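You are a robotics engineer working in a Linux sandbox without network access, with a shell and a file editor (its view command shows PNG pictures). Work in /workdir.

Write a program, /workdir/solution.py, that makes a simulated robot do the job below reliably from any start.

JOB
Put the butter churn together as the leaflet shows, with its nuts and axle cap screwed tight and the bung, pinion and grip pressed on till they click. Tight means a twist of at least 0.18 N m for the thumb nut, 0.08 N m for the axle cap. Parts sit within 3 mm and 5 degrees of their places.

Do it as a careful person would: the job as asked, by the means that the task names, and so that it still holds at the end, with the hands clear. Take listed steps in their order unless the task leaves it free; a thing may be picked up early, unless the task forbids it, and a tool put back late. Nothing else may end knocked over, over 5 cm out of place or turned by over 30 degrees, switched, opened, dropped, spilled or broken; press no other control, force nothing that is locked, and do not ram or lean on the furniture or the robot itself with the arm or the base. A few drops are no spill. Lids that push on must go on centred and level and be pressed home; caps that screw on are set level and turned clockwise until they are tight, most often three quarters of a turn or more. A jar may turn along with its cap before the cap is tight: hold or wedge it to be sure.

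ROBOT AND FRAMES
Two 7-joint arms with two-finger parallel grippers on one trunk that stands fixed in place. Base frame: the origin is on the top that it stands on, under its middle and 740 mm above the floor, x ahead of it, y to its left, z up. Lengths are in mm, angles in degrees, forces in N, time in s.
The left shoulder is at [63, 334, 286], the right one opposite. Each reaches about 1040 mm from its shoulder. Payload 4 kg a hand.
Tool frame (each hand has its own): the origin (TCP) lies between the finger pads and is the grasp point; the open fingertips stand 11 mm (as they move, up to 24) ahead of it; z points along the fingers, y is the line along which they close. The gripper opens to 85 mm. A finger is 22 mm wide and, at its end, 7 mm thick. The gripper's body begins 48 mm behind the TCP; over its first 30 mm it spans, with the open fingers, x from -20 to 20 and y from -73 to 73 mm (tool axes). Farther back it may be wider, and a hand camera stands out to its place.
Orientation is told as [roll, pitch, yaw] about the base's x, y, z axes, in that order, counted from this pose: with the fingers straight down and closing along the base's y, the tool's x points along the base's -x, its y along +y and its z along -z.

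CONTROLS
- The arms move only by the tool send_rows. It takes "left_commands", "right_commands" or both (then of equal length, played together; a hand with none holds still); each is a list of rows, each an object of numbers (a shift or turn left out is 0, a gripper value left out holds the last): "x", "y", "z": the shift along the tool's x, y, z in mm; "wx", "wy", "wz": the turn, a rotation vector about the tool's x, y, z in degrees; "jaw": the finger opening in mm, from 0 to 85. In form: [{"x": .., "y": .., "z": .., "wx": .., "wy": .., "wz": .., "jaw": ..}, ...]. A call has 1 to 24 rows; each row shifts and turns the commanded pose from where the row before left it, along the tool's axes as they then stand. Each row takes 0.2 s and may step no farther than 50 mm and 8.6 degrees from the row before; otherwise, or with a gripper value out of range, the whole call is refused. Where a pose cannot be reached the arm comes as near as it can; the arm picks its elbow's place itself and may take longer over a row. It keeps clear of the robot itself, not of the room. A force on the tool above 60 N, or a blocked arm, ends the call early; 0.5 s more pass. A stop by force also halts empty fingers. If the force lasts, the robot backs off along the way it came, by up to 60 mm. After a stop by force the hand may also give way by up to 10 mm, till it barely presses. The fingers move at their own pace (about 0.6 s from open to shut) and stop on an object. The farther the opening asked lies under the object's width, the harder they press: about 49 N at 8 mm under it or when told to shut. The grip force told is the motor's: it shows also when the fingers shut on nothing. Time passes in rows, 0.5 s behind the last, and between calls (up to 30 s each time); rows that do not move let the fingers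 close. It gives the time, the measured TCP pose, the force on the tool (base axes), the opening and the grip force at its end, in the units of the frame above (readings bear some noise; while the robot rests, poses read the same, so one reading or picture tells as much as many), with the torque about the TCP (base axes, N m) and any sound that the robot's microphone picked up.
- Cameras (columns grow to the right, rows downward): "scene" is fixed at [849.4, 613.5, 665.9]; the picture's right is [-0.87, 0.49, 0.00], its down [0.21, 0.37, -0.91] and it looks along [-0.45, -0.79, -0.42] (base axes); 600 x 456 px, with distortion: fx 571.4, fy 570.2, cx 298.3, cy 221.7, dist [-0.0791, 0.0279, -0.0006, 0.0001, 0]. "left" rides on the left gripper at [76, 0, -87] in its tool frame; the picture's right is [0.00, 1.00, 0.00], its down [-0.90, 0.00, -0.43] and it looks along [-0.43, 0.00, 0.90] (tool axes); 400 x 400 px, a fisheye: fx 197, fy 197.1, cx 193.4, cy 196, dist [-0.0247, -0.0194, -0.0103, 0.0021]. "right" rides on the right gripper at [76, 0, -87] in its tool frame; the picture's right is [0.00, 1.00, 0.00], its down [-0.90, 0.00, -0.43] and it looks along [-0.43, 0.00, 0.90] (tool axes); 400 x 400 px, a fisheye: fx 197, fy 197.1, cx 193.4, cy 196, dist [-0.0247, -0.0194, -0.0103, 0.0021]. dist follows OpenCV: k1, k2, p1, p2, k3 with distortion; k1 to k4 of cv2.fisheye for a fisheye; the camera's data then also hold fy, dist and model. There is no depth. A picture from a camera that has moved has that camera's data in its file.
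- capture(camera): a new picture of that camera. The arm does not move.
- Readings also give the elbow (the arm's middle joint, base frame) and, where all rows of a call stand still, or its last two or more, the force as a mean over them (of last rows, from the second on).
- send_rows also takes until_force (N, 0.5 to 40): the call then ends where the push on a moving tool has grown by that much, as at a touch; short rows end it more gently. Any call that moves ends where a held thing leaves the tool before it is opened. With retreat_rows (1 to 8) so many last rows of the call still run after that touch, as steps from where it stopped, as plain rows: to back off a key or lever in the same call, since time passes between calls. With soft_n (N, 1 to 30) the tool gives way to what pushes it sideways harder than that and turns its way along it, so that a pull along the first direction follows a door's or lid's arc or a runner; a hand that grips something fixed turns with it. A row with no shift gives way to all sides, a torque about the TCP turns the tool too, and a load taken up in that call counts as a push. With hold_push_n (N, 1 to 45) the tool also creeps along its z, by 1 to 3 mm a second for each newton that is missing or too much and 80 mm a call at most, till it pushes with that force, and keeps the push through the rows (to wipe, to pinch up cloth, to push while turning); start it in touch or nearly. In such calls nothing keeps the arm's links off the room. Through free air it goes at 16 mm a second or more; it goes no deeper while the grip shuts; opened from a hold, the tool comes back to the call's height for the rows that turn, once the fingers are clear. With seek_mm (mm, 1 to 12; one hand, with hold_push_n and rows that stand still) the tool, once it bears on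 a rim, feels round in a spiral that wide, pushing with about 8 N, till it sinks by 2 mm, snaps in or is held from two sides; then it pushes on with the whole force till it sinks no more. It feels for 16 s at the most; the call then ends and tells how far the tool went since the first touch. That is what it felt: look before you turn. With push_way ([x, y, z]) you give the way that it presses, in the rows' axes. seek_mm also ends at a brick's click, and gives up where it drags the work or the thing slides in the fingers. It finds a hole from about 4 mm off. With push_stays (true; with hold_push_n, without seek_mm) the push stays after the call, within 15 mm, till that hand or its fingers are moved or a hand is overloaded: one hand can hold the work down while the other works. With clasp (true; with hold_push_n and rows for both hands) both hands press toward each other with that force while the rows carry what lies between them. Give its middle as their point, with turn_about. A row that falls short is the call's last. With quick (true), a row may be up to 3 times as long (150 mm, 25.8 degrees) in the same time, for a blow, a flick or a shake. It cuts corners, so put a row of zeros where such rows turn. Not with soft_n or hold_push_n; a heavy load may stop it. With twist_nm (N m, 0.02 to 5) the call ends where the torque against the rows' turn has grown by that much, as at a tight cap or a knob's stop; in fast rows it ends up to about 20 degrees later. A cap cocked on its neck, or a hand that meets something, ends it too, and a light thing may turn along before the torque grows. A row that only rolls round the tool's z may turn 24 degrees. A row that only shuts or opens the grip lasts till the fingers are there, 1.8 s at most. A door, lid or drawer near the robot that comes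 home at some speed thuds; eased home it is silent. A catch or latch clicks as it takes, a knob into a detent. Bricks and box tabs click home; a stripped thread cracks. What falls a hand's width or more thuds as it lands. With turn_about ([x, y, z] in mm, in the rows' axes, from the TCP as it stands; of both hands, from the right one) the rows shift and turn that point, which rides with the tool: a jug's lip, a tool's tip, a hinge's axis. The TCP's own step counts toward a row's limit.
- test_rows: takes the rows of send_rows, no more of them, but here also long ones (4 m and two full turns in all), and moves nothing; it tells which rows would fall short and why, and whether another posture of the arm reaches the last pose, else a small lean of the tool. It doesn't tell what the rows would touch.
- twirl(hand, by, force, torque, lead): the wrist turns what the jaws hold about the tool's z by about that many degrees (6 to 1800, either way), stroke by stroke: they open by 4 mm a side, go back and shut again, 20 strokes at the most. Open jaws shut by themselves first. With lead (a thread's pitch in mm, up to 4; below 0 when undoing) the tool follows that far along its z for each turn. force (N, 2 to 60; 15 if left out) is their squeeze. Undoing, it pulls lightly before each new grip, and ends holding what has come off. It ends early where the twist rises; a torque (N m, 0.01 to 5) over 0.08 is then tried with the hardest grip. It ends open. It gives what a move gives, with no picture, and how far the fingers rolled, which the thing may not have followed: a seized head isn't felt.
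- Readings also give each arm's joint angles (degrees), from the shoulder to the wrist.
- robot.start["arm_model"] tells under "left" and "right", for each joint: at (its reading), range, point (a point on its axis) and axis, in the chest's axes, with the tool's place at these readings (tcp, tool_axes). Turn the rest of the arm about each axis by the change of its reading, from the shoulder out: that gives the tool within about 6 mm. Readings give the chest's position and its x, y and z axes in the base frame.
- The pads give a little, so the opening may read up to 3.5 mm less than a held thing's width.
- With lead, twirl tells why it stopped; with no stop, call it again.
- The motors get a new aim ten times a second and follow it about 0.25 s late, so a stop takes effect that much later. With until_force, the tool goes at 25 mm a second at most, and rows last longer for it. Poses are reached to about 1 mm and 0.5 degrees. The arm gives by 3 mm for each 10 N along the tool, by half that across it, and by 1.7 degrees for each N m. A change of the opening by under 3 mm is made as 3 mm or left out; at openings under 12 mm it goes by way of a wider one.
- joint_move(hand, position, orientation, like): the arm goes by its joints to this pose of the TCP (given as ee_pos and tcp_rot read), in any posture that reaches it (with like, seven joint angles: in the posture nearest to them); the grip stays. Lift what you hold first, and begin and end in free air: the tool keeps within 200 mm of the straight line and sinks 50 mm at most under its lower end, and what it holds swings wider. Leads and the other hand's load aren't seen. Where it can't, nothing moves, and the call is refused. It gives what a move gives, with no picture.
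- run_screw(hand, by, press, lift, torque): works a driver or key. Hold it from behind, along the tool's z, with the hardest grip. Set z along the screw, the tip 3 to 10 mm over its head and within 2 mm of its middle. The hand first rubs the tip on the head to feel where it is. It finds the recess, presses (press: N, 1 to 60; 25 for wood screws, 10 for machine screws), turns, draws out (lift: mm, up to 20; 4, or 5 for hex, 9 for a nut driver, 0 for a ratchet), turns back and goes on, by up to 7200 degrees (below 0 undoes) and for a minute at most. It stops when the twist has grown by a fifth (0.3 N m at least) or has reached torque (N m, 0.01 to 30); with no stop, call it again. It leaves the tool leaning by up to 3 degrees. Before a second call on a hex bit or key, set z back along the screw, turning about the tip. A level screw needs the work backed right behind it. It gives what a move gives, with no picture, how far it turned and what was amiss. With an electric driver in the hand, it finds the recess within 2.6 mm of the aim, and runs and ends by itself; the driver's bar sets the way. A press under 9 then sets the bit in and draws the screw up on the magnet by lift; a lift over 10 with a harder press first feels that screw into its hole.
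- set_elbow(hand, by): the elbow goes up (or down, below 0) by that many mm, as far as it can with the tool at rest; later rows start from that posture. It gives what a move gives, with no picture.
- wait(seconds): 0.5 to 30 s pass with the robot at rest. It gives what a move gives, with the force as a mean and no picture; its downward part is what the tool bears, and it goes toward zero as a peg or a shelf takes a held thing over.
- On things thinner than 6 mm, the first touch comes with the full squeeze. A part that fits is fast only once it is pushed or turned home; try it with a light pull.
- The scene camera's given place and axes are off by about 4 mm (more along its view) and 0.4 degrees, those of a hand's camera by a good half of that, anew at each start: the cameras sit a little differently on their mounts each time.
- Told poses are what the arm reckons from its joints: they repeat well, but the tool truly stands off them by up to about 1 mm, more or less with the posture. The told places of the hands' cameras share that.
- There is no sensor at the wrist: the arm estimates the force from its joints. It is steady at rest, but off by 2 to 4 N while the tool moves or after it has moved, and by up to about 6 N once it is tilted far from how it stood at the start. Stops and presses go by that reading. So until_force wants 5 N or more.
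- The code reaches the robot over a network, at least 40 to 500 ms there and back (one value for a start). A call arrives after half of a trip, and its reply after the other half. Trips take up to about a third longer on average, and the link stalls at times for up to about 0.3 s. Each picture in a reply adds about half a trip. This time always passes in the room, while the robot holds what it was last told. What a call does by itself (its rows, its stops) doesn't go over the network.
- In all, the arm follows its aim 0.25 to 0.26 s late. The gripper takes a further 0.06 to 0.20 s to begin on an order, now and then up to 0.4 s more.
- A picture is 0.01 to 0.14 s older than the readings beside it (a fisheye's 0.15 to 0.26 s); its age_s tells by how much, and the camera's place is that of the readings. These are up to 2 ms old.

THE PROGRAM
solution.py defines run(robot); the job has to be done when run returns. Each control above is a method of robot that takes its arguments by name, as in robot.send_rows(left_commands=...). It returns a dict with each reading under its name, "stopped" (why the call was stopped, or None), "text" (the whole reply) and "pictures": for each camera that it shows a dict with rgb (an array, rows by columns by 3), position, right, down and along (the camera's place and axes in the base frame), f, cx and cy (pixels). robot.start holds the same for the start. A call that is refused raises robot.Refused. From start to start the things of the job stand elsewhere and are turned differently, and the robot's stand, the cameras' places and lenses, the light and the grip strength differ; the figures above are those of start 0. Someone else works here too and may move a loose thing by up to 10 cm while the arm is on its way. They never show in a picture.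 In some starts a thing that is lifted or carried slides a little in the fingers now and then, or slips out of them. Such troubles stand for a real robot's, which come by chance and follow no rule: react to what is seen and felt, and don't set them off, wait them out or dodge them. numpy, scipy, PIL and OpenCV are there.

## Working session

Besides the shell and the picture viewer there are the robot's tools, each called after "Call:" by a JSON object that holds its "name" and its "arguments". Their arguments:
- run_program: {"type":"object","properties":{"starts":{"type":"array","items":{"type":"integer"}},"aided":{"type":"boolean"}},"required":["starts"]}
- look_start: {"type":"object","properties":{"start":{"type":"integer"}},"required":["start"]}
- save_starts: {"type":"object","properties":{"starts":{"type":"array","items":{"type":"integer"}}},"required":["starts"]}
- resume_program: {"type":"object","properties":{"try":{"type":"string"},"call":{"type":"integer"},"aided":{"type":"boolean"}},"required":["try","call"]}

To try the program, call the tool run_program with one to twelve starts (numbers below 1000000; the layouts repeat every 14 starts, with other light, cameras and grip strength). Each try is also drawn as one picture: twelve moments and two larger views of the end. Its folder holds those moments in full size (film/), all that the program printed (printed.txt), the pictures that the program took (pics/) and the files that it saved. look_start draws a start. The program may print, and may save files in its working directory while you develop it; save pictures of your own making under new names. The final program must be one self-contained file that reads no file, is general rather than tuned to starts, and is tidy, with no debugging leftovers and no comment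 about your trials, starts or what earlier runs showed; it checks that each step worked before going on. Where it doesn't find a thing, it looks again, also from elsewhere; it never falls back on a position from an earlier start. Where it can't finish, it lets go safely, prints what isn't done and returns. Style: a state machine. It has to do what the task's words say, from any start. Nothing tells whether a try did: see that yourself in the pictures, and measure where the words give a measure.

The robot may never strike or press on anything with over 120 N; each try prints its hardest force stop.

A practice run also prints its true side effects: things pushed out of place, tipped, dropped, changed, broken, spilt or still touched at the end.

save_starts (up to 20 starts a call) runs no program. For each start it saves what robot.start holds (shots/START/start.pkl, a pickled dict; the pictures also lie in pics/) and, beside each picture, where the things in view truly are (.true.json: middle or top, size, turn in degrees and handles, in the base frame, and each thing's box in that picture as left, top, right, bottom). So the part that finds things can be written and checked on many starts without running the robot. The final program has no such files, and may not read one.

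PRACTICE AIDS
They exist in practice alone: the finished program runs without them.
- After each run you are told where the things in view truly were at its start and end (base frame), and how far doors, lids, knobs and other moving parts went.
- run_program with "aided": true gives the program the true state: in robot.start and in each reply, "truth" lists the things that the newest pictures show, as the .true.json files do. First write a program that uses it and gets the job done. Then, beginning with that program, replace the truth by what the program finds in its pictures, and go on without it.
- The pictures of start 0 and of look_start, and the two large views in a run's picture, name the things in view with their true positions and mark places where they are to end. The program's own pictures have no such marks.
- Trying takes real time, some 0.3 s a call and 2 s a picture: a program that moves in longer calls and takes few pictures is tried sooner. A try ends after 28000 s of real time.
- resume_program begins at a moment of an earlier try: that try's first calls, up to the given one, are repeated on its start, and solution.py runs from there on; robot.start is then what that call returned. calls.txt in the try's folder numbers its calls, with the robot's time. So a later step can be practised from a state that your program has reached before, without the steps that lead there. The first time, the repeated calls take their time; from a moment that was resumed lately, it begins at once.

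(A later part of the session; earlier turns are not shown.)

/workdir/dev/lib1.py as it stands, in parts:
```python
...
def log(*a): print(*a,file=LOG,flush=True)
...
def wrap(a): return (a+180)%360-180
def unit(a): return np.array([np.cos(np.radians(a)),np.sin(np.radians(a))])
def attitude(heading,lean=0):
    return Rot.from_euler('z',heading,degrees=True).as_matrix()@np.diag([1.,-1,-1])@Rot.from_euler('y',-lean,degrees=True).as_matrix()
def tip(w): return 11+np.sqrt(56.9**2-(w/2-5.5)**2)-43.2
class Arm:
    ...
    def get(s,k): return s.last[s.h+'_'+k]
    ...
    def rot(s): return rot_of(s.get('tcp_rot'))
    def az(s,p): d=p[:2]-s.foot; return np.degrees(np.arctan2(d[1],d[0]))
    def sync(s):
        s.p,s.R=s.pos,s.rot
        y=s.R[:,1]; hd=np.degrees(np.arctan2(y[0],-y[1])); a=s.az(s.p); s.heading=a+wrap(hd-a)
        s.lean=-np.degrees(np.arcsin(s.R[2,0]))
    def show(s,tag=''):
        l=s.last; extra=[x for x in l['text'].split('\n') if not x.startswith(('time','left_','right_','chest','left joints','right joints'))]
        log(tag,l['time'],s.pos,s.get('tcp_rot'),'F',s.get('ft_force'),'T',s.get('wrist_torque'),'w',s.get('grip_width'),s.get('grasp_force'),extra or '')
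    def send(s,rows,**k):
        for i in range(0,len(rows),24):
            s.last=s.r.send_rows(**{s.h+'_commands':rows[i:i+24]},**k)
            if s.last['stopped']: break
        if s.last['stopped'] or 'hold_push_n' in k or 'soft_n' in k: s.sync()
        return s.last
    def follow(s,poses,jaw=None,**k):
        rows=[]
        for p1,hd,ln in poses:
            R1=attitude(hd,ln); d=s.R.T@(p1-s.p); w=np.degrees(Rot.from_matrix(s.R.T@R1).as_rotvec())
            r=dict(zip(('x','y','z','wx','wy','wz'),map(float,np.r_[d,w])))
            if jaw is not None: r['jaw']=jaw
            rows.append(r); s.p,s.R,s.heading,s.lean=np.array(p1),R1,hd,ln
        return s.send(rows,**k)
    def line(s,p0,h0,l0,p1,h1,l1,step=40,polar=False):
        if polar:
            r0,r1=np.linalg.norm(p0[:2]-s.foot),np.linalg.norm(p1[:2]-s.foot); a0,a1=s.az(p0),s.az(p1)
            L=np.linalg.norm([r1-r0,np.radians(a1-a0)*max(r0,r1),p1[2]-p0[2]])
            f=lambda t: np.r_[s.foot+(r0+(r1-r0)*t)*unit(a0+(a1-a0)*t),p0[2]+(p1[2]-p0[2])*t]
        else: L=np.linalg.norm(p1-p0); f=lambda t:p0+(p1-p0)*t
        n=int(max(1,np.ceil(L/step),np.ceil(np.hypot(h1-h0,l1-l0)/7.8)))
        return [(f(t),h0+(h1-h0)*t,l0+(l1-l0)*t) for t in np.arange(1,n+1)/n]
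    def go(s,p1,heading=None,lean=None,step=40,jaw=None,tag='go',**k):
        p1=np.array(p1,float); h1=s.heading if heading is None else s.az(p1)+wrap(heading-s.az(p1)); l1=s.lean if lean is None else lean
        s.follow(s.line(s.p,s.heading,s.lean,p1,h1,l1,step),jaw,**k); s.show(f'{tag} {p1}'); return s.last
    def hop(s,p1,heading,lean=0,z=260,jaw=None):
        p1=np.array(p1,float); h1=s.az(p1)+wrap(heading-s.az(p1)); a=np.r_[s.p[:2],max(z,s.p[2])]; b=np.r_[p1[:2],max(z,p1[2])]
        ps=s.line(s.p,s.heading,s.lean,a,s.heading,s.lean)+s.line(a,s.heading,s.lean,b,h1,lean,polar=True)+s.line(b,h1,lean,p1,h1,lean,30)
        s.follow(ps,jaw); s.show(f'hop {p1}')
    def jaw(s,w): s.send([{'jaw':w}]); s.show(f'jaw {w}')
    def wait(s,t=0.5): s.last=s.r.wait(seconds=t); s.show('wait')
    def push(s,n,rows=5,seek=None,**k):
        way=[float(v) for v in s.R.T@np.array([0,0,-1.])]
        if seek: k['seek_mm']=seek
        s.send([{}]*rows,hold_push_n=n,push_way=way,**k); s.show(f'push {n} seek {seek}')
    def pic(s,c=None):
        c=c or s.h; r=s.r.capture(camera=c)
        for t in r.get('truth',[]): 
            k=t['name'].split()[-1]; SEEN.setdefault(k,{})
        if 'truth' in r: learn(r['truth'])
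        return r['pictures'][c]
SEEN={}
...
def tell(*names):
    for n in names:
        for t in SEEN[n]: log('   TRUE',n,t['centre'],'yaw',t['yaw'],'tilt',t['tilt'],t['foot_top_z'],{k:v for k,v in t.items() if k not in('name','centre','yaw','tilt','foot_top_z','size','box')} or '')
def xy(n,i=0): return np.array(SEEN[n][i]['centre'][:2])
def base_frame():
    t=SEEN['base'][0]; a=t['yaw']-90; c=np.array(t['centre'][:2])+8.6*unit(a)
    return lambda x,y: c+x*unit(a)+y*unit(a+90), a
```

```bash
cd /workdir; sed -i "s/ sed 's\/, \/ \/g;/ sed 's\/the force on the tool changed by as much as was asked; the commanded pose now lies on the row.s line as far along as the tool got\/FORCE\/; s\/, \/ \/g;/" dev/L; dev/L
```

```text
hop [ 92. -158.7 150. ] 58.9 [ 92.4 -158.3 150. ] [-0.1 -0.1 -180.0] F [-0.9 0.7 0.8] T [-0.14 0.01 0.11] w 24.7 0.1 
go [ 92. -158.7 91.5] 60.5 [ 92.5 -158.1 91.6] [-0.1 0.0 -180.0] F [-0.6 0.7 1.1] T [-0.19 -0.07 0.1] w 24.7 0.1 
wait 61.5 [ 92.7 -158.2 92.3] [0.0 0.0 -180.0] F [-0.9 0.4 0.8] T [-0.16 -0.09 0.1] w 24.7 0.0 
jaw 0 62.6 [ 92.7 -158.2 92.2] [-0.1 0.0 -180.0] F [-0.8 0.5 0.8] T [-0.16 -0.08 0.1] w 0.0 31.3 
wait 63.7 [ 92.7 -158.2 92.3] [-0.1 0.0 -180.0] F [-0.8 0.3 0.9] T [-0.13 -0.09 0.1] w 0.0 32.1 
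 TRUE jar [168.0 -238.0 48.0] yaw 96.0 tilt 0 [0.0 95.0] 
go [ 92. -158.7 121.5] 64.9 [ 92.7 -158.8 123. ] [0.0 0.0 -180.0] F [-1.4 -0.2 -1.5] T [0.03 -0.1 0.06] w 0.0 31.8 
wait 65.9 [ 92.2 -158.4 122.2] [-0.1 0.0 -180.0] F [-1.2 -0.2 -1.4] T [0.02 -0.09 0.06] w 0.0 32.1 
 TRUE jar [168.0 -238.0 48.0] yaw 96.0 tilt 0 [0.0 95.0] 
go [ 193.8 -244.5 121.5] 68.0 [ 193.4 -244.9 121.2] [-0.2 -0.1 180.0] F [-1.4 0.2 0.3] T [-0.05 0.0 0.01] w 0.0 32.4 
 TRUE jar [168.0 -238.0 48.0] yaw 96.0 tilt 0 [0.0 95.0] 
go [ 237.9 -305.2 121.5] 69.8 [ 237.2 -305.4 122.1] [-0.1 -0.1 -180.0] F [-1.1 0.4 0.2] T [-0.07 0.05 0.19] w 0.0 31.9 
go [ 253.6 -335. 121.5] 71.0 [ 252.8 -334.7 121.5] [-0.2 -0.1 180.0] F [-0.7 0.9 0.5] T [-0.15 0.12 0.06] w 0.0 32.2 
 TRUE jar [168.0 -238.0 48.0] yaw 96.0 tilt 0 [0.0 95.0] 
 TRUE base [245.0 -382.0 96.0] yaw 95.0 tilt 0 [0.0 192.0] 
[ 253.6 -381.3]
go [ 253.6 -335. 101.5] 73.6 [ 253.5 -335.3 102.3] [-0.1 0.0 -180.0] F [-0.7 0.4 0.6] T [-0.05 0.2 0.3] w 0.0 31.6 
 TRUE jar [168.0 -238.0 48.0] yaw 96.0 tilt 0 [0.0 95.0] 
push 12 seek 4 79.0 [ 251.8 -335. 50. ] [-1.6 0.5 179.6] F [-1.4 2.0 2.3] T [-0.19 0.04 0.1] w 0.0 31.6 ['the left tool went since the first touch: [-0.4 1.1 -8.7]' 'stopped in row 5 (left hand): it sank and bears again or is held from two sides; the commanded pose is now the measured one']
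 TRUE jar [168.0 -238.0 48.0] yaw 96.0 tilt 0 [0.0 95.0] 
jaw 22 80.2 [ 252. -335.1 49.8] [-1.5 0.5 179.6] F [-0.3 0.4 -0.3] T [-0.08 0.02 0.13] w 22.1 0.0 
go [ 251.8 -335. 140. ] 81.8 [ 251.5 -334.8 140.1] [0.2 0.9 179.7] F [0.1 0.3 -0.7] T [0.01 0.11 0.11] w 22.1 0.1 
 TRUE jar [168.0 -238.0 48.0] yaw 96.0 tilt 0 [0.0 95.0] 
 TRUE base [245.0 -382.0 96.0] yaw 95.0 tilt 0 [0.0 192.0] 
hop [330. 0. 300.] 85.3 [328.4 0.5 299.1] [0.0 0.6 120.1] F [-1.1 -0.9 0.5] T [0.12 -0.05 0.09] w 22.1 0.1 
hop [ 49. -545. 161.5] 88.5 [ 48.3 -545. 161.2] [0.1 -0.2 87.1] F [-0.8 -1.0 1.1] T [0.16 -0.14 0.02] w 24.7 0.1 
jaw 0 89.6 [ 48.3 -544.7 161. ] [-0.2 0.0 87.0] F [-0.4 0.0 1.4] T [0.05 -0.04 -0.03] w 7.5 40.1 
wait 90.7 [ 48.3 -544.7 161. ] [-0.2 0.0 87.0] F [-0.4 0.0 1.4] T [0.04 -0.05 -0.03] w 7.5 39.4 
 TRUE dasher [49.0 -545.0 85.0] yaw 162.0 tilt 0 [10.0 159.0] 
go [ 49. -545. 186.5] 92.3 [ 48.9 -544.5 186.5] [-0.1 0.0 87.0] F [0.6 -0.6 -0.3] T [0.24 0.11 -0.06] w 7.5 40.1 
wait 93.3 [ 48.9 -544.7 186.8] [-0.1 0.0 87.0] F [0.8 -0.8 0.0] T [0.27 0.1 -0.09] w 7.5 39.7 
 TRUE dasher [49.0 -545.0 110.0] yaw 162.0 tilt 0 [36.0 185.0] 
hop [ 253.6 -381.3 200. ] 98.8 [ 252.1 -380.5 199.4] [0.0 0.1 -175.0] F [-0.1 -0.9 2.3] T [0.18 0.02 -0.04] w 7.5 40.1 
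 TRUE dasher [253.0 -380.0 123.0] yaw -100.0 tilt 0 [48.0 198.0] 
go [ 253.6 -381.3 160. ] 102.8 [ 253. -381. 171.1] [0.0 0.0 -175.0] F [0.0 0.8 2.3] T [-0.06 -0.05 0.19] w 7.5 39.7 ["stopped in row 17 (right hand): the force on the tool changed by as much as was asked; the commanded pose now lies on the row's line as far along as the tool got"]
 TRUE dasher [254.0 -381.0 95.0] yaw -100.0 tilt 0 [20.0 169.0] 
push 10 seek 4 119.8 [ 253.5 -382. 170.3] [-0.4 0.3 -176.3] F [-0.1 0.2 5.8] T [0.19 -0.16 -0.08] w 7.5 39.4 ['the right tool went since the first touch: [0.1 -1.0 -0.8]']
 TRUE dasher [254.0 -381.0 95.0] yaw -100.0 tilt 1 [19.0 170.0] 
jaw 25 121.2 [ 253.3 -381.8 170.2] [-0.5 0.3 -176.3] F [-0.7 -0.4 1.0] T [0.05 -0.1 -0.05] w 24.7 0.1 
go [ 253.5 -382. 210.3] 122.0 [ 252.2 -382.1 207.8] [0.5 0.3 -175.0] F [-1.4 -0.7 -0.4] T [0.09 -0.26 -0.03] w 24.7 0.1 
 TRUE dasher [254.0 -380.0 95.0] yaw -100.0 tilt 0 [20.0 169.0] 
 TRUE jar [168.0 -238.0 48.0] yaw 96.0 tilt 0 [0.0 95.0] 
hop [200. -78. 60.] 126.5 [191.4 -80.6 54.9] [0.4 -0.2 -177.4] F [0.9 1.9 2.0] T [-0.2 0.14 -0.01] w 39.5 0.0 
go [200. -78. 25.] 129.8 [191.5 -80.4 34.5] [0.4 -0.2 -177.8] F [-0.7 0.0 3.9] T [0.09 -0.2 0.03] w 39.5 0.2 ["stopped in row 13 (right hand): the force on the tool changed by as much as was asked; the commanded pose now lies on the row's line as far along as the tool got"]
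go [191.5 -80.4 36. ] 130.5 [191.1 -81.2 35.7] [-0.2 -0.3 -177.9] F [-1.2 0.6 1.6] T [0.0 -0.16 -0.02] w 39.5 0.0 
jaw 0 131.6 [191.2 -80.9 36.1] [-0.3 -0.3 -177.8] F [-0.7 0.6 2.6] T [0.13 -0.06 0.1] w 23.9 39.9 
wait 132.7 [191.1 -81.1 36.1] [-0.3 -0.3 -177.8] F [-0.2 0.0 2.9] T [0.04 -0.02 0.04] w 23.9 39.8 
 TRUE lid [200.0 -80.0 13.0] yaw 91.0 tilt 0 [0.0 25.0] 
go [191.5 -80.4 61. ] 133.9 [191.6 -80.5 60.9] [-0.2 -0.3 -177.8] F [-1.0 0.5 -1.2] T [0.06 -0.12 -0.04] w 23.9 39.6 
wait 134.9 [191.6 -80.7 60.6] [-0.2 -0.3 -177.8] F [-1.1 0.6 -1.3] T [0.05 -0.14 -0.04] w 23.9 40.0 
hop [ 254. -380. 218.1] 139.0 [ 254.8 -380.1 217.6] [0.0 -0.2 -175.0] F [-0.2 0.5 0.2] T [-0.05 -0.04 -0.02] w 23.9 39.3 
 TRUE lid [264.0 -379.0 194.0] yaw 94.0 tilt 0 [181.0 207.0] 
 TRUE dasher [254.0 -380.0 95.0] yaw -100.0 tilt 0 [20.0 169.0] 
go [ 254. -380. 136.1] 141.0 [ 255.2 -379.8 205. ] [0.0 -0.2 -175.0] F [-0.3 0.5 2.6] T [-0.07 -0.04 0.12] w 23.9 39.5 ["stopped in row 7 (right hand): the force on the tool changed by as much as was asked; the commanded pose now lies on the row's line as far along as the tool got"]
 TRUE lid [265.0 -379.0 181.0] yaw 94.0 tilt 0 [168.0 194.0] 
 TRUE dasher [253.0 -380.0 95.0] yaw -100.0 tilt 0 [20.0 169.0] 
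224 141.0 s capture
```

```bash
cd /workdir
cat >> dev/lib1.py <<'E'
def settle(A,p,hd=None,lean=None,local=np.zeros(3),tol=0.45,n=4):
    hd=A.heading if hd is None else hd; lean=A.lean if lean is None else lean
    Rt=attitude(hd,lean); p=np.array(p,float)
    for i in range(n):
        e=p-(A.pos+A.rot@local); ang=np.degrees(Rot.from_matrix(A.rot.T@Rt).magnitude())
        if np.linalg.norm(e[:2])<tol and abs(e[2])<1 and ang<0.7: break
        if np.linalg.norm(e)>2 or ang>0.7: A.sync(); A.follow(A.line(A.p,A.heading,A.lean,p-Rt@local,A.az(p)+wrap(hd-A.az(p)),lean))
        else: A.follow([(A.p+e,A.heading,A.lean)])
    log('   settled',i,p,p-(A.pos+A.rot@local),A.get('tcp_rot'))
def nearest(n,at):
    return min(SEEN[n],key=lambda t:np.linalg.norm(np.array(t['centre'][:2])-at))
def grab(A,n,at,hd,lean,zt,opening,off=(0,0),zhop=260,above=45):
    "fingertip (middle of its end) at height zt; returns the part's foot in tool axes"
    Rt=attitude(hd,lean)
    for k in range(3):
        t=nearest(n,at); at=np.array(t['centre'][:2])
        mid=np.r_[at+off,zt+8]; p=mid-Rt@[0,0,24.5-8]
        up=np.array([0,0,max(above,t['foot_top_z'][1]-zt+10)])
        A.hop(p+up,hd,lean,z=zhop if k==0 else 0,jaw=opening); A.pic()
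        if np.linalg.norm(np.array(nearest(n,at)['centre'][:2])-at)<1.5: break
    settle(A,p+up,hd,lean,tol=1)
    A.go(p,step=15); settle(A,p,hd,lean); A.jaw(0); A.pic(); t=nearest(n,at); log('   grabbed',t)
    return A.rot.T@(np.r_[t['centre'][:2],t['foot_top_z'][0]]-A.pos)
def over(A,local,target,hd,lean,zhop):
    p=np.array(target)-attitude(hd,lean)@local
    A.hop(p+[0,0,10],hd,lean,z=zhop); settle(A,np.array(target)+[0,0,10],hd,lean,local,tol=1); A.go(A.p-[0,0,10]); settle(A,target,hd,lean,local)
def down(A,d,step=2,f=6): A.go(A.p-[0,0,d],step=step,until_force=f,tag='down')
def leave(A,w,up=50): A.jaw(w); A.sync(); A.go(A.p+[0,0,up],step=15)
E
cat dev/lib1.py > solution.py; cat >> solution.py <<'E'
def run(robot):
    R=Arm(robot,'right'); L=Arm(robot,'left'); R.pic('scene')
    B,a=base_frame()
    hd=0; off=46.3*unit(hd+90)
    loc=grab(L,'jar',xy('jar'),hd,0,95-28,25,off)
    L.go(L.p+[0,0,30],step=10); L.wait(); L.pic(); tell('jar')
    z=L.p[2]
    L.go([*(B(-13,31)+55*unit(a+121)+off),z],step=20); L.pic(); tell('jar')
    L.go([*(B(-13,31)+off),z],step=15)
    L.go([*(B(0,0)+off),z],step=15); settle(L,[*B(0,0),30],hd,0,loc); L.pic(); tell('jar','base'); log(B(0,0))
    down(L,20); L.pic(); tell('jar')
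    L.push(12,seek=4); L.pic(); tell('jar')
    leave(L,22,90); L.pic(); tell('jar','base')
    L.hop([330,0,300],-60,0,z=220)
    D=xy('dasher'); hd=R.az(D)
    loc=grab(R,'dasher',D,hd,0,159-22,25)
    R.go(R.p+[0,0,25],step=5)
    over(R,loc,[*xy('jar'),40],a,0,360); R.pic(); tell('dasher')
    down(R,30); R.pic(); tell('dasher')
    R.push(10,seek=4); R.pic(); tell('dasher')
    leave(R,25); R.pic(); tell('dasher','jar')
    hd=SEEN['lid'][0]['yaw']-90
    loc=grab(R,'lid',xy('lid'),hd,0,11.5,40)
    R.go(R.p+[0,0,25],step=10)
    tell('dasher'); over(R,loc,[*xy('dasher'),182],a,0,260); R.pic(); tell('lid','dasher')
    down(R,90,3); R.pic(); tell('lid','dasher')
E
```

```text
(no output)
```

Call:
{"name": "resume_program", "arguments": {"try": "008_start7", "call": 170, "aided": true}}

```text
start 7: the program ran to its end; ended at 172 s after 82 calls; force stops 0; side effects: churn lid is still touched; picture: runs/010_start7/film.png
truly, at the start (base frame, mm): churn base middle [212.0, -386.0, 96.0], turned 95.0 degrees; churn jar middle [92.0, -205.0, 48.0], turned 95.0 degrees; paddle dasher middle [49.0, -545.0, 85.0], turned 162.0 degrees; churn lid middle [200.0, -78.0, 13.0], turned 91.0 degrees; pillar middle [107.0, -691.0, 70.0], turned 117.0 degrees; pillar middle [84.0, -645.0, 70.0], turned 117.0 degrees; pillar middle [60.0, -599.0, 70.0], turned 117.0 degrees; gear bridge middle [356.0, -642.0, 10.0], turned 89.0 degrees; bearing bush middle [133.0, -649.0, 20.0], turned 117.0 degrees; gear wheel middle [295.0, -230.0, 12.0], turned 90.0 degrees; filler bung middle [109.0, -602.0, 20.0], turned 117.0 degrees; thumb nut middle [326.0, -528.0, 7.0], turned 80.0 degrees; thumb nut middle [392.0, -493.0, 7.0], turned 99.0 degrees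; pinion middle [391.0, -365.0, 12.0], turned 104.0 degrees; axle cap middle [404.0, -239.0, 10.0], turned 88.0 degrees; crank grip middle [375.0, -183.0, 20.0], turned 93.0 degrees
truly, at the end (base frame, mm): churn base middle [245.0, -382.0, 96.0], turned 95.0 degrees; churn jar middle [255.0, -381.0, 68.0], turned 93.0 degrees; paddle dasher middle [255.0, -380.0, 101.0], turned -100.0 degrees; churn lid middle [255.0, -381.0, 122.0], turned 95.0 degrees; pillar middle [107.0, -691.0, 70.0], turned 117.0 degrees; pillar middle [83.0, -645.0, 70.0], turned 117.0 degrees; pillar middle [60.0, -599.0, 70.0], turned 117.0 degrees; gear bridge middle [356.0, -642.0, 10.0], turned 90.0 degrees; bearing bush middle [133.0, -648.0, 20.0], turned 117.0 degrees; gear wheel middle [295.0, -230.0, 12.0], turned 90.0 degrees; filler bung middle [109.0, -602.0, 20.0], turned 117.0 degrees; thumb nut middle [326.0, -528.0, 7.0], turned 80.0 degrees; thumb nut middle [392.0, -493.0, 7.0], turned 99.0 degrees; pinion middle [391.0, -365.0, 12.0], turned 104.0 degrees; axle cap middle [404.0, -239.0, 10.0], turned 88.0 degrees; crank grip middle [375.0, -183.0, 20.0], turned 93.0 degrees
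```

```bash
cd /workdir; dev/L | grep -v '^hop\|^go'
```

```text
 settled 1 [ 168. -191.7 136.5] [-0.4 0.5 -0.1] [0.0 -0.1 180.0]
 settled 3 [ 168. -191.7 91.5] [ 0.6 -0.1 -0.4] [0.0 -0.1 180.0]
jaw 0 67.9 [ 167.5 -191.7 91.9] [0.0 0.0 179.9] F [-0.1 0.3 -0.5] T [-0.13 0.14 0.01] w 5.2 38.2 
 grabbed {'name': 'churn jar' 'centre': [167.0 -237.0 48.0] 'size': [96.0 96.0 95.0] 'yaw': 95.0 'tilt': 0 'foot_top_z': [0.0 95.0]}
wait 70.1 [ 167. -191.7 121.3] [0.1 0.1 180.0] F [-0.5 0.4 -4.3] T [0.13 0.07 0.18] w 5.2 38.0 
 TRUE jar [167.0 -237.0 77.0] yaw 95.0 tilt 0 [29.0 124.0] 
 TRUE jar [206.0 -306.0 77.0] yaw 95.0 tilt 0 [29.0 124.0] 
 settled 3 [ 253.6 -381.3 30. ] [ 0. 0.6 -0.5] [0.1 0.1 180.0]
 TRUE jar [254.0 -382.0 77.0] yaw 95.0 tilt 0 [30.0 125.0] 
 TRUE base [245.0 -382.0 96.0] yaw 95.0 tilt 0 [0.0 192.0] 
[ 253.6 -381.3]
down [ 253.8 -335.4 101.9] 79.8 [ 254. -335.7 112.2] [0.3 0.0 180.0] F [-0.3 1.5 -1.1] T [-0.09 0.05 0.13] w 5.2 38.1 ["stopped in row 8 (left hand): the force on the tool changed by as much as was asked; the commanded pose now lies on the row's line as far along as the tool got"]
 TRUE jar [254.0 -381.0 68.0] yaw 95.0 tilt 0 [20.0 115.0] 
push 12 seek 4 97.0 [ 255.2 -335.1 112. ] [0.1 0.4 177.3] F [1.8 -0.6 4.1] T [0.16 -0.17 0.21] w 5.2 38.9 ['the left tool went since the first touch: [0.9 0.8 0.1]']
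 TRUE jar [253.0 -380.0 68.0] yaw 93.0 tilt 0 [20.0 116.0] 
jaw 22 98.8 [ 255.3 -334.9 112.1] [0.0 0.3 177.3] F [-1.5 -0.2 -0.1] T [0.12 -0.2 0.07] w 22.1 0.0 
 TRUE jar [254.0 -380.0 68.0] yaw 93.0 tilt 0 [20.0 115.0] 
 TRUE base [245.0 -382.0 96.0] yaw 95.0 tilt 0 [0.0 192.0] 
 settled 0 [ 49. -545. 206.5] [ 0.5 -0.6 0.5] [0.2 0.0 87.2]
 settled 3 [ 49. -545. 161.5] [ 0.6 0.1 -0.1] [0.2 0.1 87.2]
jaw 0 112.2 [ 48.4 -545.1 161.6] [0.2 0.1 87.2] F [-0.1 -0.4 1.3] T [0.0 -0.08 0.03] w 7.5 39.8 
 grabbed {'name': 'paddle dasher' 'centre': [49.0 -545.0 85.0] 'size': [70.0 70.0 149.0] 'yaw': 162.0 'tilt': 0 'foot_top_z': [10.0 159.0]}
 settled 1 [ 254. -380. 50.] [-0. 0.1 0.1] [0.1 0.0 -175.1]
 settled 3 [ 254. -380. 40.] [-1.1 -0. -0.2] [0.1 0.0 -175.1]
 TRUE dasher [256.0 -381.0 115.0] yaw -100.0 tilt 0 [41.0 190.0] 
down [ 255.4 -381.4 162.8] 126.2 [ 254.5 -380.9 177.4] [0.1 -0.1 -175.1] F [-1.7 -1.0 0.7] T [0.15 -0.22 0.02] w 7.5 39.9 ["stopped in row 10 (right hand): the force on the tool changed by as much as was asked; the commanded pose now lies on the row's line as far along as the tool got"]
 TRUE dasher [255.0 -381.0 101.0] yaw -100.0 tilt 0 [26.0 175.0] 
push 10 seek 4 143.4 [ 255.2 -382.3 176.8] [-0.3 0.3 -176.1] F [1.9 2.2 9.1] T [-0.07 0.2 0.09] w 7.5 39.5 ['the right tool went since the first touch: [0.0 -1.2 -0.9]']
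 TRUE dasher [255.0 -381.0 101.0] yaw -100.0 tilt 1 [25.0 176.0] 
jaw 25 145.0 [ 255.1 -382.1 176.7] [-0.3 0.3 -176.0] F [1.3 0.8 0.9] T [-0.21 0.2 0.1] w 24.7 0.0 
 TRUE dasher [255.0 -381.0 101.0] yaw -100.0 tilt 0 [26.0 175.0] 
 TRUE jar [254.0 -380.0 68.0] yaw 93.0 tilt 0 [20.0 115.0] 
 settled 1 [200. -78. 81.] [-0.3 0. -0.1] [0.0 0.0 -178.9]
 settled 3 [200. -78. 36.] [-0.2 0.4 0.3] [-0.3 0.1 -179.0]
jaw 0 155.8 [200.2 -78.3 35.9] [-0.3 0.1 -179.0] F [-1.8 -0.4 3.0] T [0.08 -0.18 0.11] w 23.9 39.9 
 grabbed {'name': 'churn lid' 'centre': [200.0 -78.0 13.0] 'size': [102.0 101.0 25.0] 'yaw': 91.0 'tilt': 0 'foot_top_z': [0.0 25.0]}
 TRUE dasher [255.0 -381.0 101.0] yaw -100.0 tilt 0 [26.0 175.0] 
 settled 1 [ 255. -381. 192.] [-0.2 -0.9 -0.3] [-0.2 0.1 -174.9]
 settled 3 [ 255. -381. 182.] [0.6 0.1 0.6] [-0.2 0.0 -174.9]
 TRUE lid [255.0 -381.0 194.0] yaw 95.0 tilt 0 [181.0 206.0] 
 TRUE dasher [255.0 -381.0 101.0] yaw -100.0 tilt 0 [26.0 175.0] 
down [ 254.9 -380.8 128.3] 171.9 [ 254.8 -381.2 145. ] [-0.2 0.0 -174.9] F [-0.1 0.7 1.2] T [-0.31 0.14 0.03] w 23.9 39.5 ["stopped in row 3 (right hand): the force on the tool changed by as much as was asked; the commanded pose now lies on the row's line as far along as the tool got"]
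 TRUE lid [255.0 -381.0 122.0] yaw 95.0 tilt 0 [109.0 134.0] 
 TRUE dasher [255.0 -380.0 101.0] yaw -100.0 tilt 0 [26.0 175.0] 
252 172.0 s capture
```

```bash
cd /workdir
cat dev/lib1.py > solution.py; cat >> solution.py <<'E'
def run(robot):
    R=Arm(robot,'right') if 'right_ee_pos' in robot.start else None
    if R is None:
        robot.start=robot.wait(seconds=0.5); R=Arm(robot,'right')
    R.pic('scene'); B,a=base_frame()
    leave(R,40,70)
    hd=SEEN['bung'][0]['yaw']-90
    loc=grab(R,'bung',xy('bung'),hd,8,21,36,above=60)
    R.go(R.p+[0,0,25],step=5)
    F=xy('lid')+32*unit(SEEN['lid'][0]['yaw']-90)
    over(R,loc,[*F,140],a,8,260); R.pic(); tell('bung')
    down(R,30); R.pic(); tell('bung')
    R.push(15); R.pic(); tell('bung')
    R.push(30); R.pic(); tell('bung')
    R.push(45); R.pic(); tell('bung')
    leave(R,36,80); R.pic('scene'); tell('bung','lid')
    P=sorted([np.array(t['centre'][:2]) for t in SEEN['pillar']],key=lambda p:p[1])
    for p,(x,y,top),lean in zip(P,[(-64,0,192),(38,62,165),(38,-62,165)],[12,0,0]):
        loc=grab(R,'pillar',p,R.az(p),lean,115,34)
        R.go(R.p+[0,0,45],step=5); R.pic()
        over(R,loc,[*B(x,y),top+8],a,lean,350); R.pic(); log(nearest('pillar',B(x,y)))
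        down(R,40,3); R.pic(); log(nearest('pillar',B(x,y)))
        if R.last['stopped']: R.push(10,seek=4)
        down(R,150,7); R.pic(); log(nearest('pillar',B(x,y)))
        leave(R,34,90)
    R.pic('scene'); t=SEEN['bridge'][0]; hd=t['yaw']-90
    loc=grab(R,'bridge',xy('bridge'),hd,0,1.5,34,(13.5-30)*unit(hd)); hub=loc+[13.5,0,0]
    R.go(R.p+[0,0,25],step=5); R.pic()
    over(R,hub,[*B(0,0),200],a,0,260); R.pic(); tell('bridge')
    down(R,70,3); R.pic(); tell('bridge')
E
```

```text
(no output)
```

Call:
{"name": "resume_program", "arguments": {"try": "010_start7", "call": 252, "aided": true}}

```text
start 7: the program ran to its end; ended at 310 s after 107 calls; force stops 0; side effects: churn bridge is still touched; picture: runs/011_start7/film.png
truly, at the start (base frame, mm): churn base middle [212.0, -386.0, 96.0], turned 95.0 degrees; churn jar middle [92.0, -205.0, 48.0], turned 95.0 degrees; paddle dasher middle [49.0, -545.0, 85.0], turned 162.0 degrees; churn lid middle [200.0, -78.0, 13.0], turned 91.0 degrees; pillar middle [107.0, -691.0, 70.0], turned 117.0 degrees; pillar middle [84.0, -645.0, 70.0], turned 117.0 degrees; pillar middle [60.0, -599.0, 70.0], turned 117.0 degrees; gear bridge middle [356.0, -642.0, 10.0], turned 89.0 degrees; bearing bush middle [133.0, -649.0, 20.0], turned 117.0 degrees; gear wheel middle [295.0, -230.0, 12.0], turned 90.0 degrees; filler bung middle [109.0, -602.0, 20.0], turned 117.0 degrees; thumb nut middle [326.0, -528.0, 7.0], turned 80.0 degrees; thumb nut middle [392.0, -493.0, 7.0], turned 99.0 degrees; pinion middle [391.0, -365.0, 12.0], turned 104.0 degrees; axle cap middle [404.0, -239.0, 10.0], turned 88.0 degrees; crank grip middle [375.0, -183.0, 20.0], turned 93.0 degrees
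truly, at the end (base frame, mm): churn base middle [245.0, -382.0, 96.0], turned 95.0 degrees; churn jar middle [255.0, -381.0, 68.0], turned 94.0 degrees; paddle dasher middle [256.0, -381.0, 101.0], turned -99.0 degrees; churn lid middle [256.0, -381.0, 122.0], turned 95.0 degrees; pillar middle [189.0, -387.0, 80.0], turned -155.0 degrees; pillar middle [285.0, -316.0, 80.0], turned -151.0 degrees; pillar middle [295.0, -440.0, 80.0], turned -143.0 degrees; gear bridge middle [240.0, -382.0, 172.0], turned 95.0 degrees; bearing bush middle [133.0, -648.0, 20.0], turned 117.0 degrees; gear wheel middle [295.0, -230.0, 12.0], turned 90.0 degrees; filler bung middle [286.0, -378.0, 131.0], turned 96.0 degrees; thumb nut middle [326.0, -528.0, 7.0], turned 80.0 degrees; thumb nut middle [392.0, -493.0, 7.0], turned 99.0 degrees; pinion middle [391.0, -365.0, 12.0], turned 104.0 degrees; axle cap middle [404.0, -239.0, 10.0], turned 88.0 degrees; crank grip middle [375.0, -183.0, 20.0], turned 93.0 degrees
```

```bash
cd /workdir; dev/L | grep -v '^hop\|^go\|settled' | sed "s/'size': \[[^]]*\]//; s/'box': \[[^]]*\]//"
```

```text
jaw 40 173.2 [ 254.9 -381.3 145. ] [-0.2 0.0 -174.9] F [0.1 1.2 0.0] T [-0.28 0.01 0.03] w 40.0 0.1 
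jaw 0 185.0 [ 111.9 -601.3 45. ] [-0.1 -7.8 -153.1] F [0.1 -0.5 1.2] T [0.09 0.05 -0.02] w 20.8 39.6 
 grabbed {'name': 'filler bung' 'centre': [109.0 -603.0 20.0]  'yaw': 117.0 'tilt': 0 'foot_top_z': [11.0 28.0]}
 TRUE bung [286.0 -378.0 149.0] yaw 96.0 tilt 0 [140.0 157.0] 
down [ 290.3 -377.6 144. ] 193.5 [ 290.5 -377.5 163. ] [0.1 -8.1 -175.0] F [0.4 -0.6 0.8] T [0.14 0.14 0.08] w 20.8 40.1 ["stopped in row 8 (right hand): the force on the tool changed by as much as was asked; the commanded pose now lies on the row's line as far along as the tool got"]
 TRUE bung [287.0 -378.0 137.0] yaw 96.0 tilt 0 [129.0 146.0] 
push 15 seek None 195.2 [ 290.5 -377.5 162.9] [0.1 -8.1 -175.0] F [-2.2 -0.4 14.6] T [0.15 0.23 0.08] w 20.8 39.3 
 TRUE bung [287.0 -378.0 137.0] yaw 96.0 tilt 0 [129.0 146.0] 
push 30 seek None 196.8 [ 290.4 -378. 156.9] [0.2 -8.3 -175.0] F [-4.7 -0.5 22.6] T [-0.1 0.25 0.08] w 20.8 39.9 ['heard: snap']
 TRUE bung [286.0 -378.0 132.0] yaw 96.0 tilt 0 [123.0 140.0] 
push 45 seek None 198.4 [ 290.7 -377.8 155. ] [0.1 -8.3 -175.0] F [-6.4 2.7 44.1] T [-0.13 0.41 0.05] w 20.8 39.7 
 TRUE bung [287.0 -378.0 131.0] yaw 96.0 tilt 1 [122.0 139.0] 
jaw 36 200.4 [ 290.2 -378.1 154.9] [0.1 -8.3 -175.0] F [0.3 1.5 2.1] T [-0.14 -0.13 0.03] w 36.4 0.1 
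 TRUE bung [286.0 -378.0 131.0] yaw 96.0 tilt 0 [122.0 139.0] 
 TRUE lid [256.0 -381.0 122.0] yaw 95.0 tilt 0 [109.0 134.0] 
jaw 0 209.6 [ 107.3 -694.8 139.1] [-0.1 -11.9 97.7] F [-0.4 0.4 1.9] T [-0.01 -0.1 -0.05] w 17.9 40.4 
 grabbed {'name': 'pillar' 'centre': [107.0 -691.0 70.0]  'yaw': 117.0 'tilt': 0 'foot_top_z': [10.0 130.0]}
{'name': 'pillar' 'centre': [190.0 -386.0 260.0]  'yaw': -155.0 'tilt': 0 'foot_top_z': [200.0 320.0]}
down [ 195. -386.4 289.9] 221.1 [ 194.4 -385.6 288.6] [0.3 -12.0 -174.9] F [-0.2 0.4 0.6] T [0.0 -0.06 0.03] w 17.9 40.0 
{'name': 'pillar' 'centre': [190.0 -386.0 220.0]  'yaw': -155.0 'tilt': 1 'foot_top_z': [160.0 280.0]}
down [ 195. -386.4 139.9] 227.6 [ 193.4 -386. 148.7] [0.2 -12.0 -174.9] F [0.0 0.7 0.7] T [0.0 0.07 0.06] w 17.9 39.9 ["stopped in row 22 (right hand): the force on the tool changed by as much as was asked; the commanded pose now lies on the row's line as far along as the tool got"]
{'name': 'pillar' 'centre': [189.0 -386.0 80.0]  'yaw': -155.0 'tilt': 0 'foot_top_z': [20.0 140.0]}
jaw 34 228.7 [ 194.2 -386.5 148.8] [0.2 -12.1 -174.9] F [0.1 0.5 -0.3] T [-0.05 0.04 0.01] w 33.5 0.1 
jaw 0 238.9 [ 83. -645. 139.1] [-0.1 0.0 94.1] F [0.5 -0.7 1.1] T [0.04 0.09 -0.04] w 17.9 39.6 
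 grabbed {'name': 'pillar' 'centre': [83.0 -645.0 70.0]  'yaw': 117.0 'tilt': 0 'foot_top_z': [10.0 130.0]}
{'name': 'pillar' 'centre': [285.0 -315.0 233.0]  'yaw': -152.0 'tilt': 0 'foot_top_z': [173.0 293.0]}
down [ 284.9 -315.1 262. ] 253.1 [ 284.9 -315.6 261.6] [0.0 0.3 -174.9] F [0.0 -0.8 1.5] T [0.07 -0.02 0.05] w 17.9 39.9 
{'name': 'pillar' 'centre': [285.0 -315.0 192.0]  'yaw': -152.0 'tilt': 0 'foot_top_z': [132.0 252.0]}
down [ 284.9 -315.1 112. ] 258.6 [ 285.8 -315.7 148.9] [0.0 0.3 -174.9] F [0.1 0.3 1.6] T [-0.09 0.09 -0.08] w 17.9 40.3 ["stopped in row 18 (right hand): the force on the tool changed by as much as was asked; the commanded pose now lies on the row's line as far along as the tool got"]
{'name': 'pillar' 'centre': [285.0 -315.0 80.0]  'yaw': -151.0 'tilt': 0 'foot_top_z': [20.0 140.0]}
jaw 34 259.6 [ 285.8 -315.7 148.8] [0.0 0.3 -174.9] F [0.3 0.3 1.2] T [-0.08 0.08 -0.08] w 33.5 0.0 
jaw 0 270.8 [ 60. -599.4 138.9] [0.0 0.0 90.0] F [-0.4 1.7 -0.1] T [-0.26 -0.04 0.13] w 17.7 40.0 
 grabbed {'name': 'pillar' 'centre': [60.0 -599.0 70.0]  'yaw': 117.0 'tilt': 0 'foot_top_z': [10.0 130.0]}
{'name': 'pillar' 'centre': [297.0 -440.0 233.0]  'yaw': -148.0 'tilt': 0 'foot_top_z': [173.0 293.0]}
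down [ 297.2 -439.7 261.9] 282.1 [ 297.7 -439.6 260.8] [0.0 0.0 -175.2] F [0.4 2.6 1.7] T [-0.4 0.11 -0.05] w 17.7 40.0 
{'name': 'pillar' 'centre': [296.0 -440.0 192.0]  'yaw': -147.0 'tilt': 1 'foot_top_z': [132.0 252.0]}
down [ 297.2 -439.7 111.9] 287.6 [ 297.2 -440. 148.7] [0.0 0.0 -175.2] F [0.4 0.6 1.6] T [-0.09 0.14 -0.03] w 17.2 40.0 ["stopped in row 18 (right hand): the force on the tool changed by as much as was asked; the commanded pose now lies on the row's line as far along as the tool got"]
{'name': 'pillar' 'centre': [296.0 -440.0 80.0]  'yaw': -143.0 'tilt': 0 'foot_top_z': [20.0 140.0]}
jaw 34 288.6 [ 297.2 -440. 148.7] [0.0 0.0 -175.2] F [0.6 0.7 0.8] T [-0.07 0.15 -0.03] w 34.3 0.1 
jaw 0 299.1 [ 339.3 -642.8 25.9] [0.1 -0.1 -180.0] F [-0.6 -1.2 1.6] T [0.39 -0.21 0.16] w 16.1 39.9 
 grabbed {'name': 'gear bridge' 'centre': [356.0 -642.0 10.0]  'yaw': 90.0 'tilt': 0 'foot_top_z': [0.0 19.0]}
 TRUE bridge [240.0 -383.0 210.0] yaw 95.0 tilt 0 [200.0 219.0] 
down [ 223.5 -384.7 155.9] 309.6 [ 224.1 -384.1 188.8] [-0.1 0.1 -174.8] F [-0.9 0.5 0.0] T [0.06 -0.01 -0.1] w 16.1 39.9 ["stopped in row 15 (right hand): the force on the tool changed by as much as was asked; the commanded pose now lies on the row's line as far along as the tool got"]
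 TRUE bridge [240.0 -382.0 172.0] yaw 95.0 tilt 0 [163.0 182.0] 
359 309.7 s capture
```

```bash
cd /workdir
cat dev/lib1.py > solution.py; cat >> solution.py <<'E'
def run(robot):
    robot.start=robot.wait(seconds=0.5); R=Arm(robot,'right')
    R.pic('scene'); B,a=base_frame()
    rear=R.R.T@(np.r_[B(-64.5,0),170]-R.p)
    R.send([{}]*2+[{'wz':w} for w in [0.5]*3+[-0.5]*6+[0.5]*3],hold_push_n=8,turn_about=[float(v) for v in rear]); R.show('wiggle'); R.pic(); tell('bridge')
    down(R,30); R.pic(); tell('bridge','dasher')
    leave(R,34,80)
    hd=SEEN['bush'][0]['yaw']-90
    loc=grab(R,'bush',xy('bush'),hd,0,21.5,36,above=60)
    R.go(R.p+[0,0,25],step=5); R.pic(); tell('dasher')
    over(R,loc,[*xy('dasher'),183],a,0,260); R.pic(); tell('bush')
    down(R,50,2.5); R.pic(); tell('bush')
    R.push(10); R.pic(); tell('bush','dasher','jar')
    R.push(20); R.pic(); tell('bush')
    leave(R,36,80); R.pic('scene'); tell('bush','lid','jar','dasher')
    for p,y in zip([np.array(t['centre'][:2]) for t in SEEN['nut']],[62.2,-62.2]):
        loc=grab(R,'nut',p,R.az(p),0,3,42)
        R.go(R.p+[0,0,25],step=5); T=np.array(nearest('pillar',B(37.4,y))['centre'][:2])
        over(R,loc,[*T,170],a,0,260); R.pic(); log(nearest('nut',T))
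        down(R,25); R.pic(); log(nearest('nut',T))
        R.push(6); R.pic(); log(nearest('nut',T))
        R.last=robot.twirl(hand='right',by=1080,force=25,torque=0.3,lead=1.5); R.show('twirl'); R.sync(); R.pic(); log(nearest('nut',T)); tell('base')
        leave(R,42,80)
E
```

```text
(no output)
```

Call:
{"name": "resume_program", "arguments": {"try": "011_start7", "call": 359, "aided": true}}

```text
start 7: the program ran to its end; ended at 519 s after 75 calls; force stops 0; side effects: none; picture: runs/012_start7/film.png
truly, at the start (base frame, mm): churn base middle [212.0, -386.0, 96.0], turned 95.0 degrees; churn jar middle [92.0, -205.0, 48.0], turned 95.0 degrees; paddle dasher middle [49.0, -545.0, 85.0], turned 162.0 degrees; churn lid middle [200.0, -78.0, 13.0], turned 91.0 degrees; pillar middle [107.0, -691.0, 70.0], turned 117.0 degrees; pillar middle [84.0, -645.0, 70.0], turned 117.0 degrees; pillar middle [60.0, -599.0, 70.0], turned 117.0 degrees; gear bridge middle [356.0, -642.0, 10.0], turned 89.0 degrees; bearing bush middle [133.0, -649.0, 20.0], turned 117.0 degrees; gear wheel middle [295.0, -230.0, 12.0], turned 90.0 degrees; filler bung middle [109.0, -602.0, 20.0], turned 117.0 degrees; thumb nut middle [326.0, -528.0, 7.0], turned 80.0 degrees; thumb nut middle [392.0, -493.0, 7.0], turned 99.0 degrees; pinion middle [391.0, -365.0, 12.0], turned 104.0 degrees; axle cap middle [404.0, -239.0, 10.0], turned 88.0 degrees; crank grip middle [375.0, -183.0, 20.0], turned 93.0 degrees
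truly, at the end (base frame, mm): churn base middle [245.0, -382.0, 96.0], turned 95.0 degrees; churn jar middle [255.0, -381.0, 68.0], turned 93.0 degrees; paddle dasher middle [256.0, -381.0, 101.0], turned -99.0 degrees; churn lid middle [256.0, -382.0, 122.0], turned 95.0 degrees; pillar middle [190.0, -387.0, 80.0], turned -155.0 degrees; pillar middle [286.0, -316.0, 80.0], turned -152.0 degrees; pillar middle [295.0, -440.0, 80.0], turned -143.0 degrees; gear bridge middle [240.0, -383.0, 150.0], turned 95.0 degrees; bearing bush middle [256.0, -382.0, 149.0], turned 95.0 degrees; gear wheel middle [295.0, -230.0, 12.0], turned 90.0 degrees; filler bung middle [285.0, -379.0, 131.0], turned 95.0 degrees; thumb nut middle [286.0, -316.0, 161.0], turned -31.0 degrees; thumb nut middle [295.0, -440.0, 161.0], turned -56.0 degrees; pinion middle [391.0, -365.0, 12.0], turned 104.0 degrees; axle cap middle [404.0, -239.0, 10.0], turned 88.0 degrees; crank grip middle [375.0, -183.0, 20.0], turned 93.0 degrees
```

```bash
cd /workdir; cat > dev/LL <<'E'
#!/bin/bash
/workdir/dev/L $1 | grep -v '^hop\|^go\|settled' | sed "s/'size': \[[^]]*\]//; s/'box': \[[^]]*\]//; s/(right hand): the force on the tool changed.*/FORCE/; s/'name': //; s/'centre': //; s/'foot_top_z': //"
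E
chmod +x dev/LL; dev/LL
```

```text
wiggle 314.2 [ 224. -384.6 173.2] [-0.2 -0.4 -175.0] F [1.6 3.3 1.3] T [0.13 0.29 -0.03] w 16.1 39.5 
 TRUE bridge [240.0 -383.0 157.0] yaw 95.0 tilt 0 [147.0 167.0] 
down [ 224. -384.6 143.2] 315.9 [ 224.4 -384.3 165.9] [-0.1 -0.2 -174.9] F [0.1 0.7 1.8] T [0.08 0.03 -0.06] w 16.1 39.7 ["stopped in row 5 FORCE
 TRUE bridge [241.0 -383.0 150.0] yaw 95.0 tilt 0 [140.0 159.0] 
 TRUE dasher [256.0 -381.0 101.0] yaw -99.0 tilt 0 [26.0 175.0] 
jaw 34 317.6 [ 223.7 -385.1 166. ] [-0.1 -0.2 -174.9] F [1.1 0.5 2.3] T [0.02 0.18 0.05] w 34.3 0.0 
jaw 0 326.4 [ 133.1 -648. 46.2] [0.2 -0.1 -153.0] F [-0.2 0.0 1.1] T [0.12 -0.08 0.06] w 22.1 39.7 
 grabbed {'bearing bush' [133.0 -648.0 20.0]  'yaw': 117.0 'tilt': 0 [11.0 29.0]}
 TRUE dasher [256.0 -381.0 101.0] yaw -99.0 tilt 0 [26.0 175.0] 
 TRUE bush [255.0 -381.0 193.0] yaw 95.0 tilt 0 [184.0 202.0] 
down [ 255.8 -381.5 168.2] 338.9 [ 256.1 -381.5 174.8] [0.4 0.1 -175.0] F [0.8 -0.1 0.7] T [0.11 0.08 -0.02] w 22.1 40.0 ["stopped in row 20 FORCE
 TRUE bush [255.0 -381.0 149.0] yaw 95.0 tilt 0 [140.0 158.0] 
push 10 seek None 340.5 [ 256.5 -381.2 174.8] [0.4 0.2 -175.0] F [-0.3 -0.9 11.5] T [0.11 0.12 -0.03] w 22.1 40.4 
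 TRUE bush [256.0 -381.0 149.0] yaw 95.0 tilt 0 [140.0 158.0] 
 TRUE dasher [256.0 -381.0 101.0] yaw -99.0 tilt 0 [26.0 175.0] 
 TRUE jar [255.0 -381.0 68.0] yaw 94.0 tilt 0 [20.0 115.0] 
push 20 seek None 342.1 [ 256.6 -381.2 174.7] [0.5 0.2 -175.0] F [-2.4 -0.6 20.0] T [0.08 0.15 -0.05] w 22.1 39.8 
 TRUE bush [256.0 -381.0 149.0] yaw 95.0 tilt 0 [140.0 158.0] 
jaw 36 343.6 [ 256.6 -381.2 174.7] [0.4 0.1 -175.0] F [1.2 0.1 -0.6] T [0.12 0.09 0.08] w 35.6 0.1 
 TRUE bush [255.0 -381.0 149.0] yaw 95.0 tilt 0 [140.0 158.0] 
 TRUE lid [256.0 -381.0 122.0] yaw 95.0 tilt 0 [109.0 134.0] 
 TRUE jar [255.0 -381.0 68.0] yaw 94.0 tilt 0 [20.0 115.0] 
 TRUE dasher [256.0 -381.0 101.0] yaw -99.0 tilt 0 [26.0 175.0] 
jaw 0 351.9 [ 326.2 -527.7 27.4] [0.1 0.2 143.3] F [1.1 -0.9 4.0] T [0.15 0.14 0.0] w 28.1 39.9 
 grabbed {'thumb nut' [327.0 -527.0 7.0]  'yaw': 79.0 'tilt': 1 [0.0 14.0]}
{'thumb nut' [285.0 -317.0 177.0]  'yaw': 121.0 'tilt': 1 [170.0 185.0]}
down [ 286. -317.1 172.8] 361.4 [ 285. -316.4 184.6] [-0.1 0.2 -174.9] F [1.6 -1.5 1.8] T [0.31 0.18 0.12] w 28.1 39.9 ["stopped in row 10 FORCE
{'thumb nut' [285.0 -316.0 164.0]  'yaw': 120.0 'tilt': 0 [157.0 171.0]}
push 6 seek None 363.1 [ 285. -316.4 184.6] [0.0 0.2 -174.8] F [2.2 1.2 3.7] T [0.21 0.23 0.12] w 27.6 39.5 
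{'thumb nut' [285.0 -316.0 164.0]  'yaw': 120.0 'tilt': 0 [157.0 171.0]}
twirl 425.9 [ 284.9 -316.3 181.5] [-0.2 0.0 35.0] F [0.0 -0.8 1.2] T [0.08 0.02 -0.06] w 41.6 0.0 ['fingers rolled: 870.0' 'strokes: 6']
{'thumb nut' [285.0 -316.0 161.0]  'yaw': -31.0 'tilt': 0 [154.0 168.0]}
 TRUE base [245.0 -382.0 96.0] yaw 95.0 tilt 0 [0.0 192.0] 
jaw 42 426.7 [ 284.9 -316.3 181.5] [-0.2 0.0 35.0] F [-0.1 -1.0 1.1] T [0.1 0.01 -0.06] w 41.6 0.1 
jaw 0 440.7 [ 392.1 -493.4 27.1] [-0.4 0.1 153.9] F [3.1 0.7 1.5] T [-0.1 0.47 0.05] w 28.1 40.5 
 grabbed {'thumb nut' [392.0 -492.0 7.0]  'yaw': 99.0 'tilt': 1 [0.0 14.0]}
{'thumb nut' [295.0 -441.0 177.0]  'yaw': 130.0 'tilt': 1 [170.0 185.0]}
down [ 295. -441.1 173. ] 451.0 [ 296. -440.4 189. ] [0.0 0.2 -174.8] F [-0.6 -0.5 0.8] T [0.2 -0.1 -0.09] w 28.1 40.0 ["stopped in row 7 FORCE
{'thumb nut' [296.0 -440.0 169.0]  'yaw': 130.0 'tilt': 1 [162.0 177.0]}
push 6 seek None 452.6 [ 295.4 -440.3 185.9] [-0.2 0.3 -174.8] F [1.6 2.2 2.4] T [0.23 -0.03 0.01] w 27.6 39.8 
{'thumb nut' [295.0 -440.0 166.0]  'yaw': 131.0 'tilt': 1 [159.0 173.0]}
twirl 516.4 [ 295.2 -440.1 181.8] [-0.7 -0.4 -4.7] F [-0.1 0.7 2.2] T [-0.05 0.03 -0.04] w 41.6 0.0 ['fingers rolled: 910.0' 'strokes: 6']
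{'thumb nut' [295.0 -440.0 161.0]  'yaw': -56.0 'tilt': 0 [154.0 168.0]}
 TRUE base [245.0 -382.0 96.0] yaw 95.0 tilt 0 [0.0 192.0] 
jaw 42 517.2 [ 295.2 -440.1 181.9] [-0.7 -0.5 -4.7] F [-0.1 0.7 2.1] T [-0.06 0.03 -0.04] w 41.6 0.0 
434 518.9 s send_rows
```

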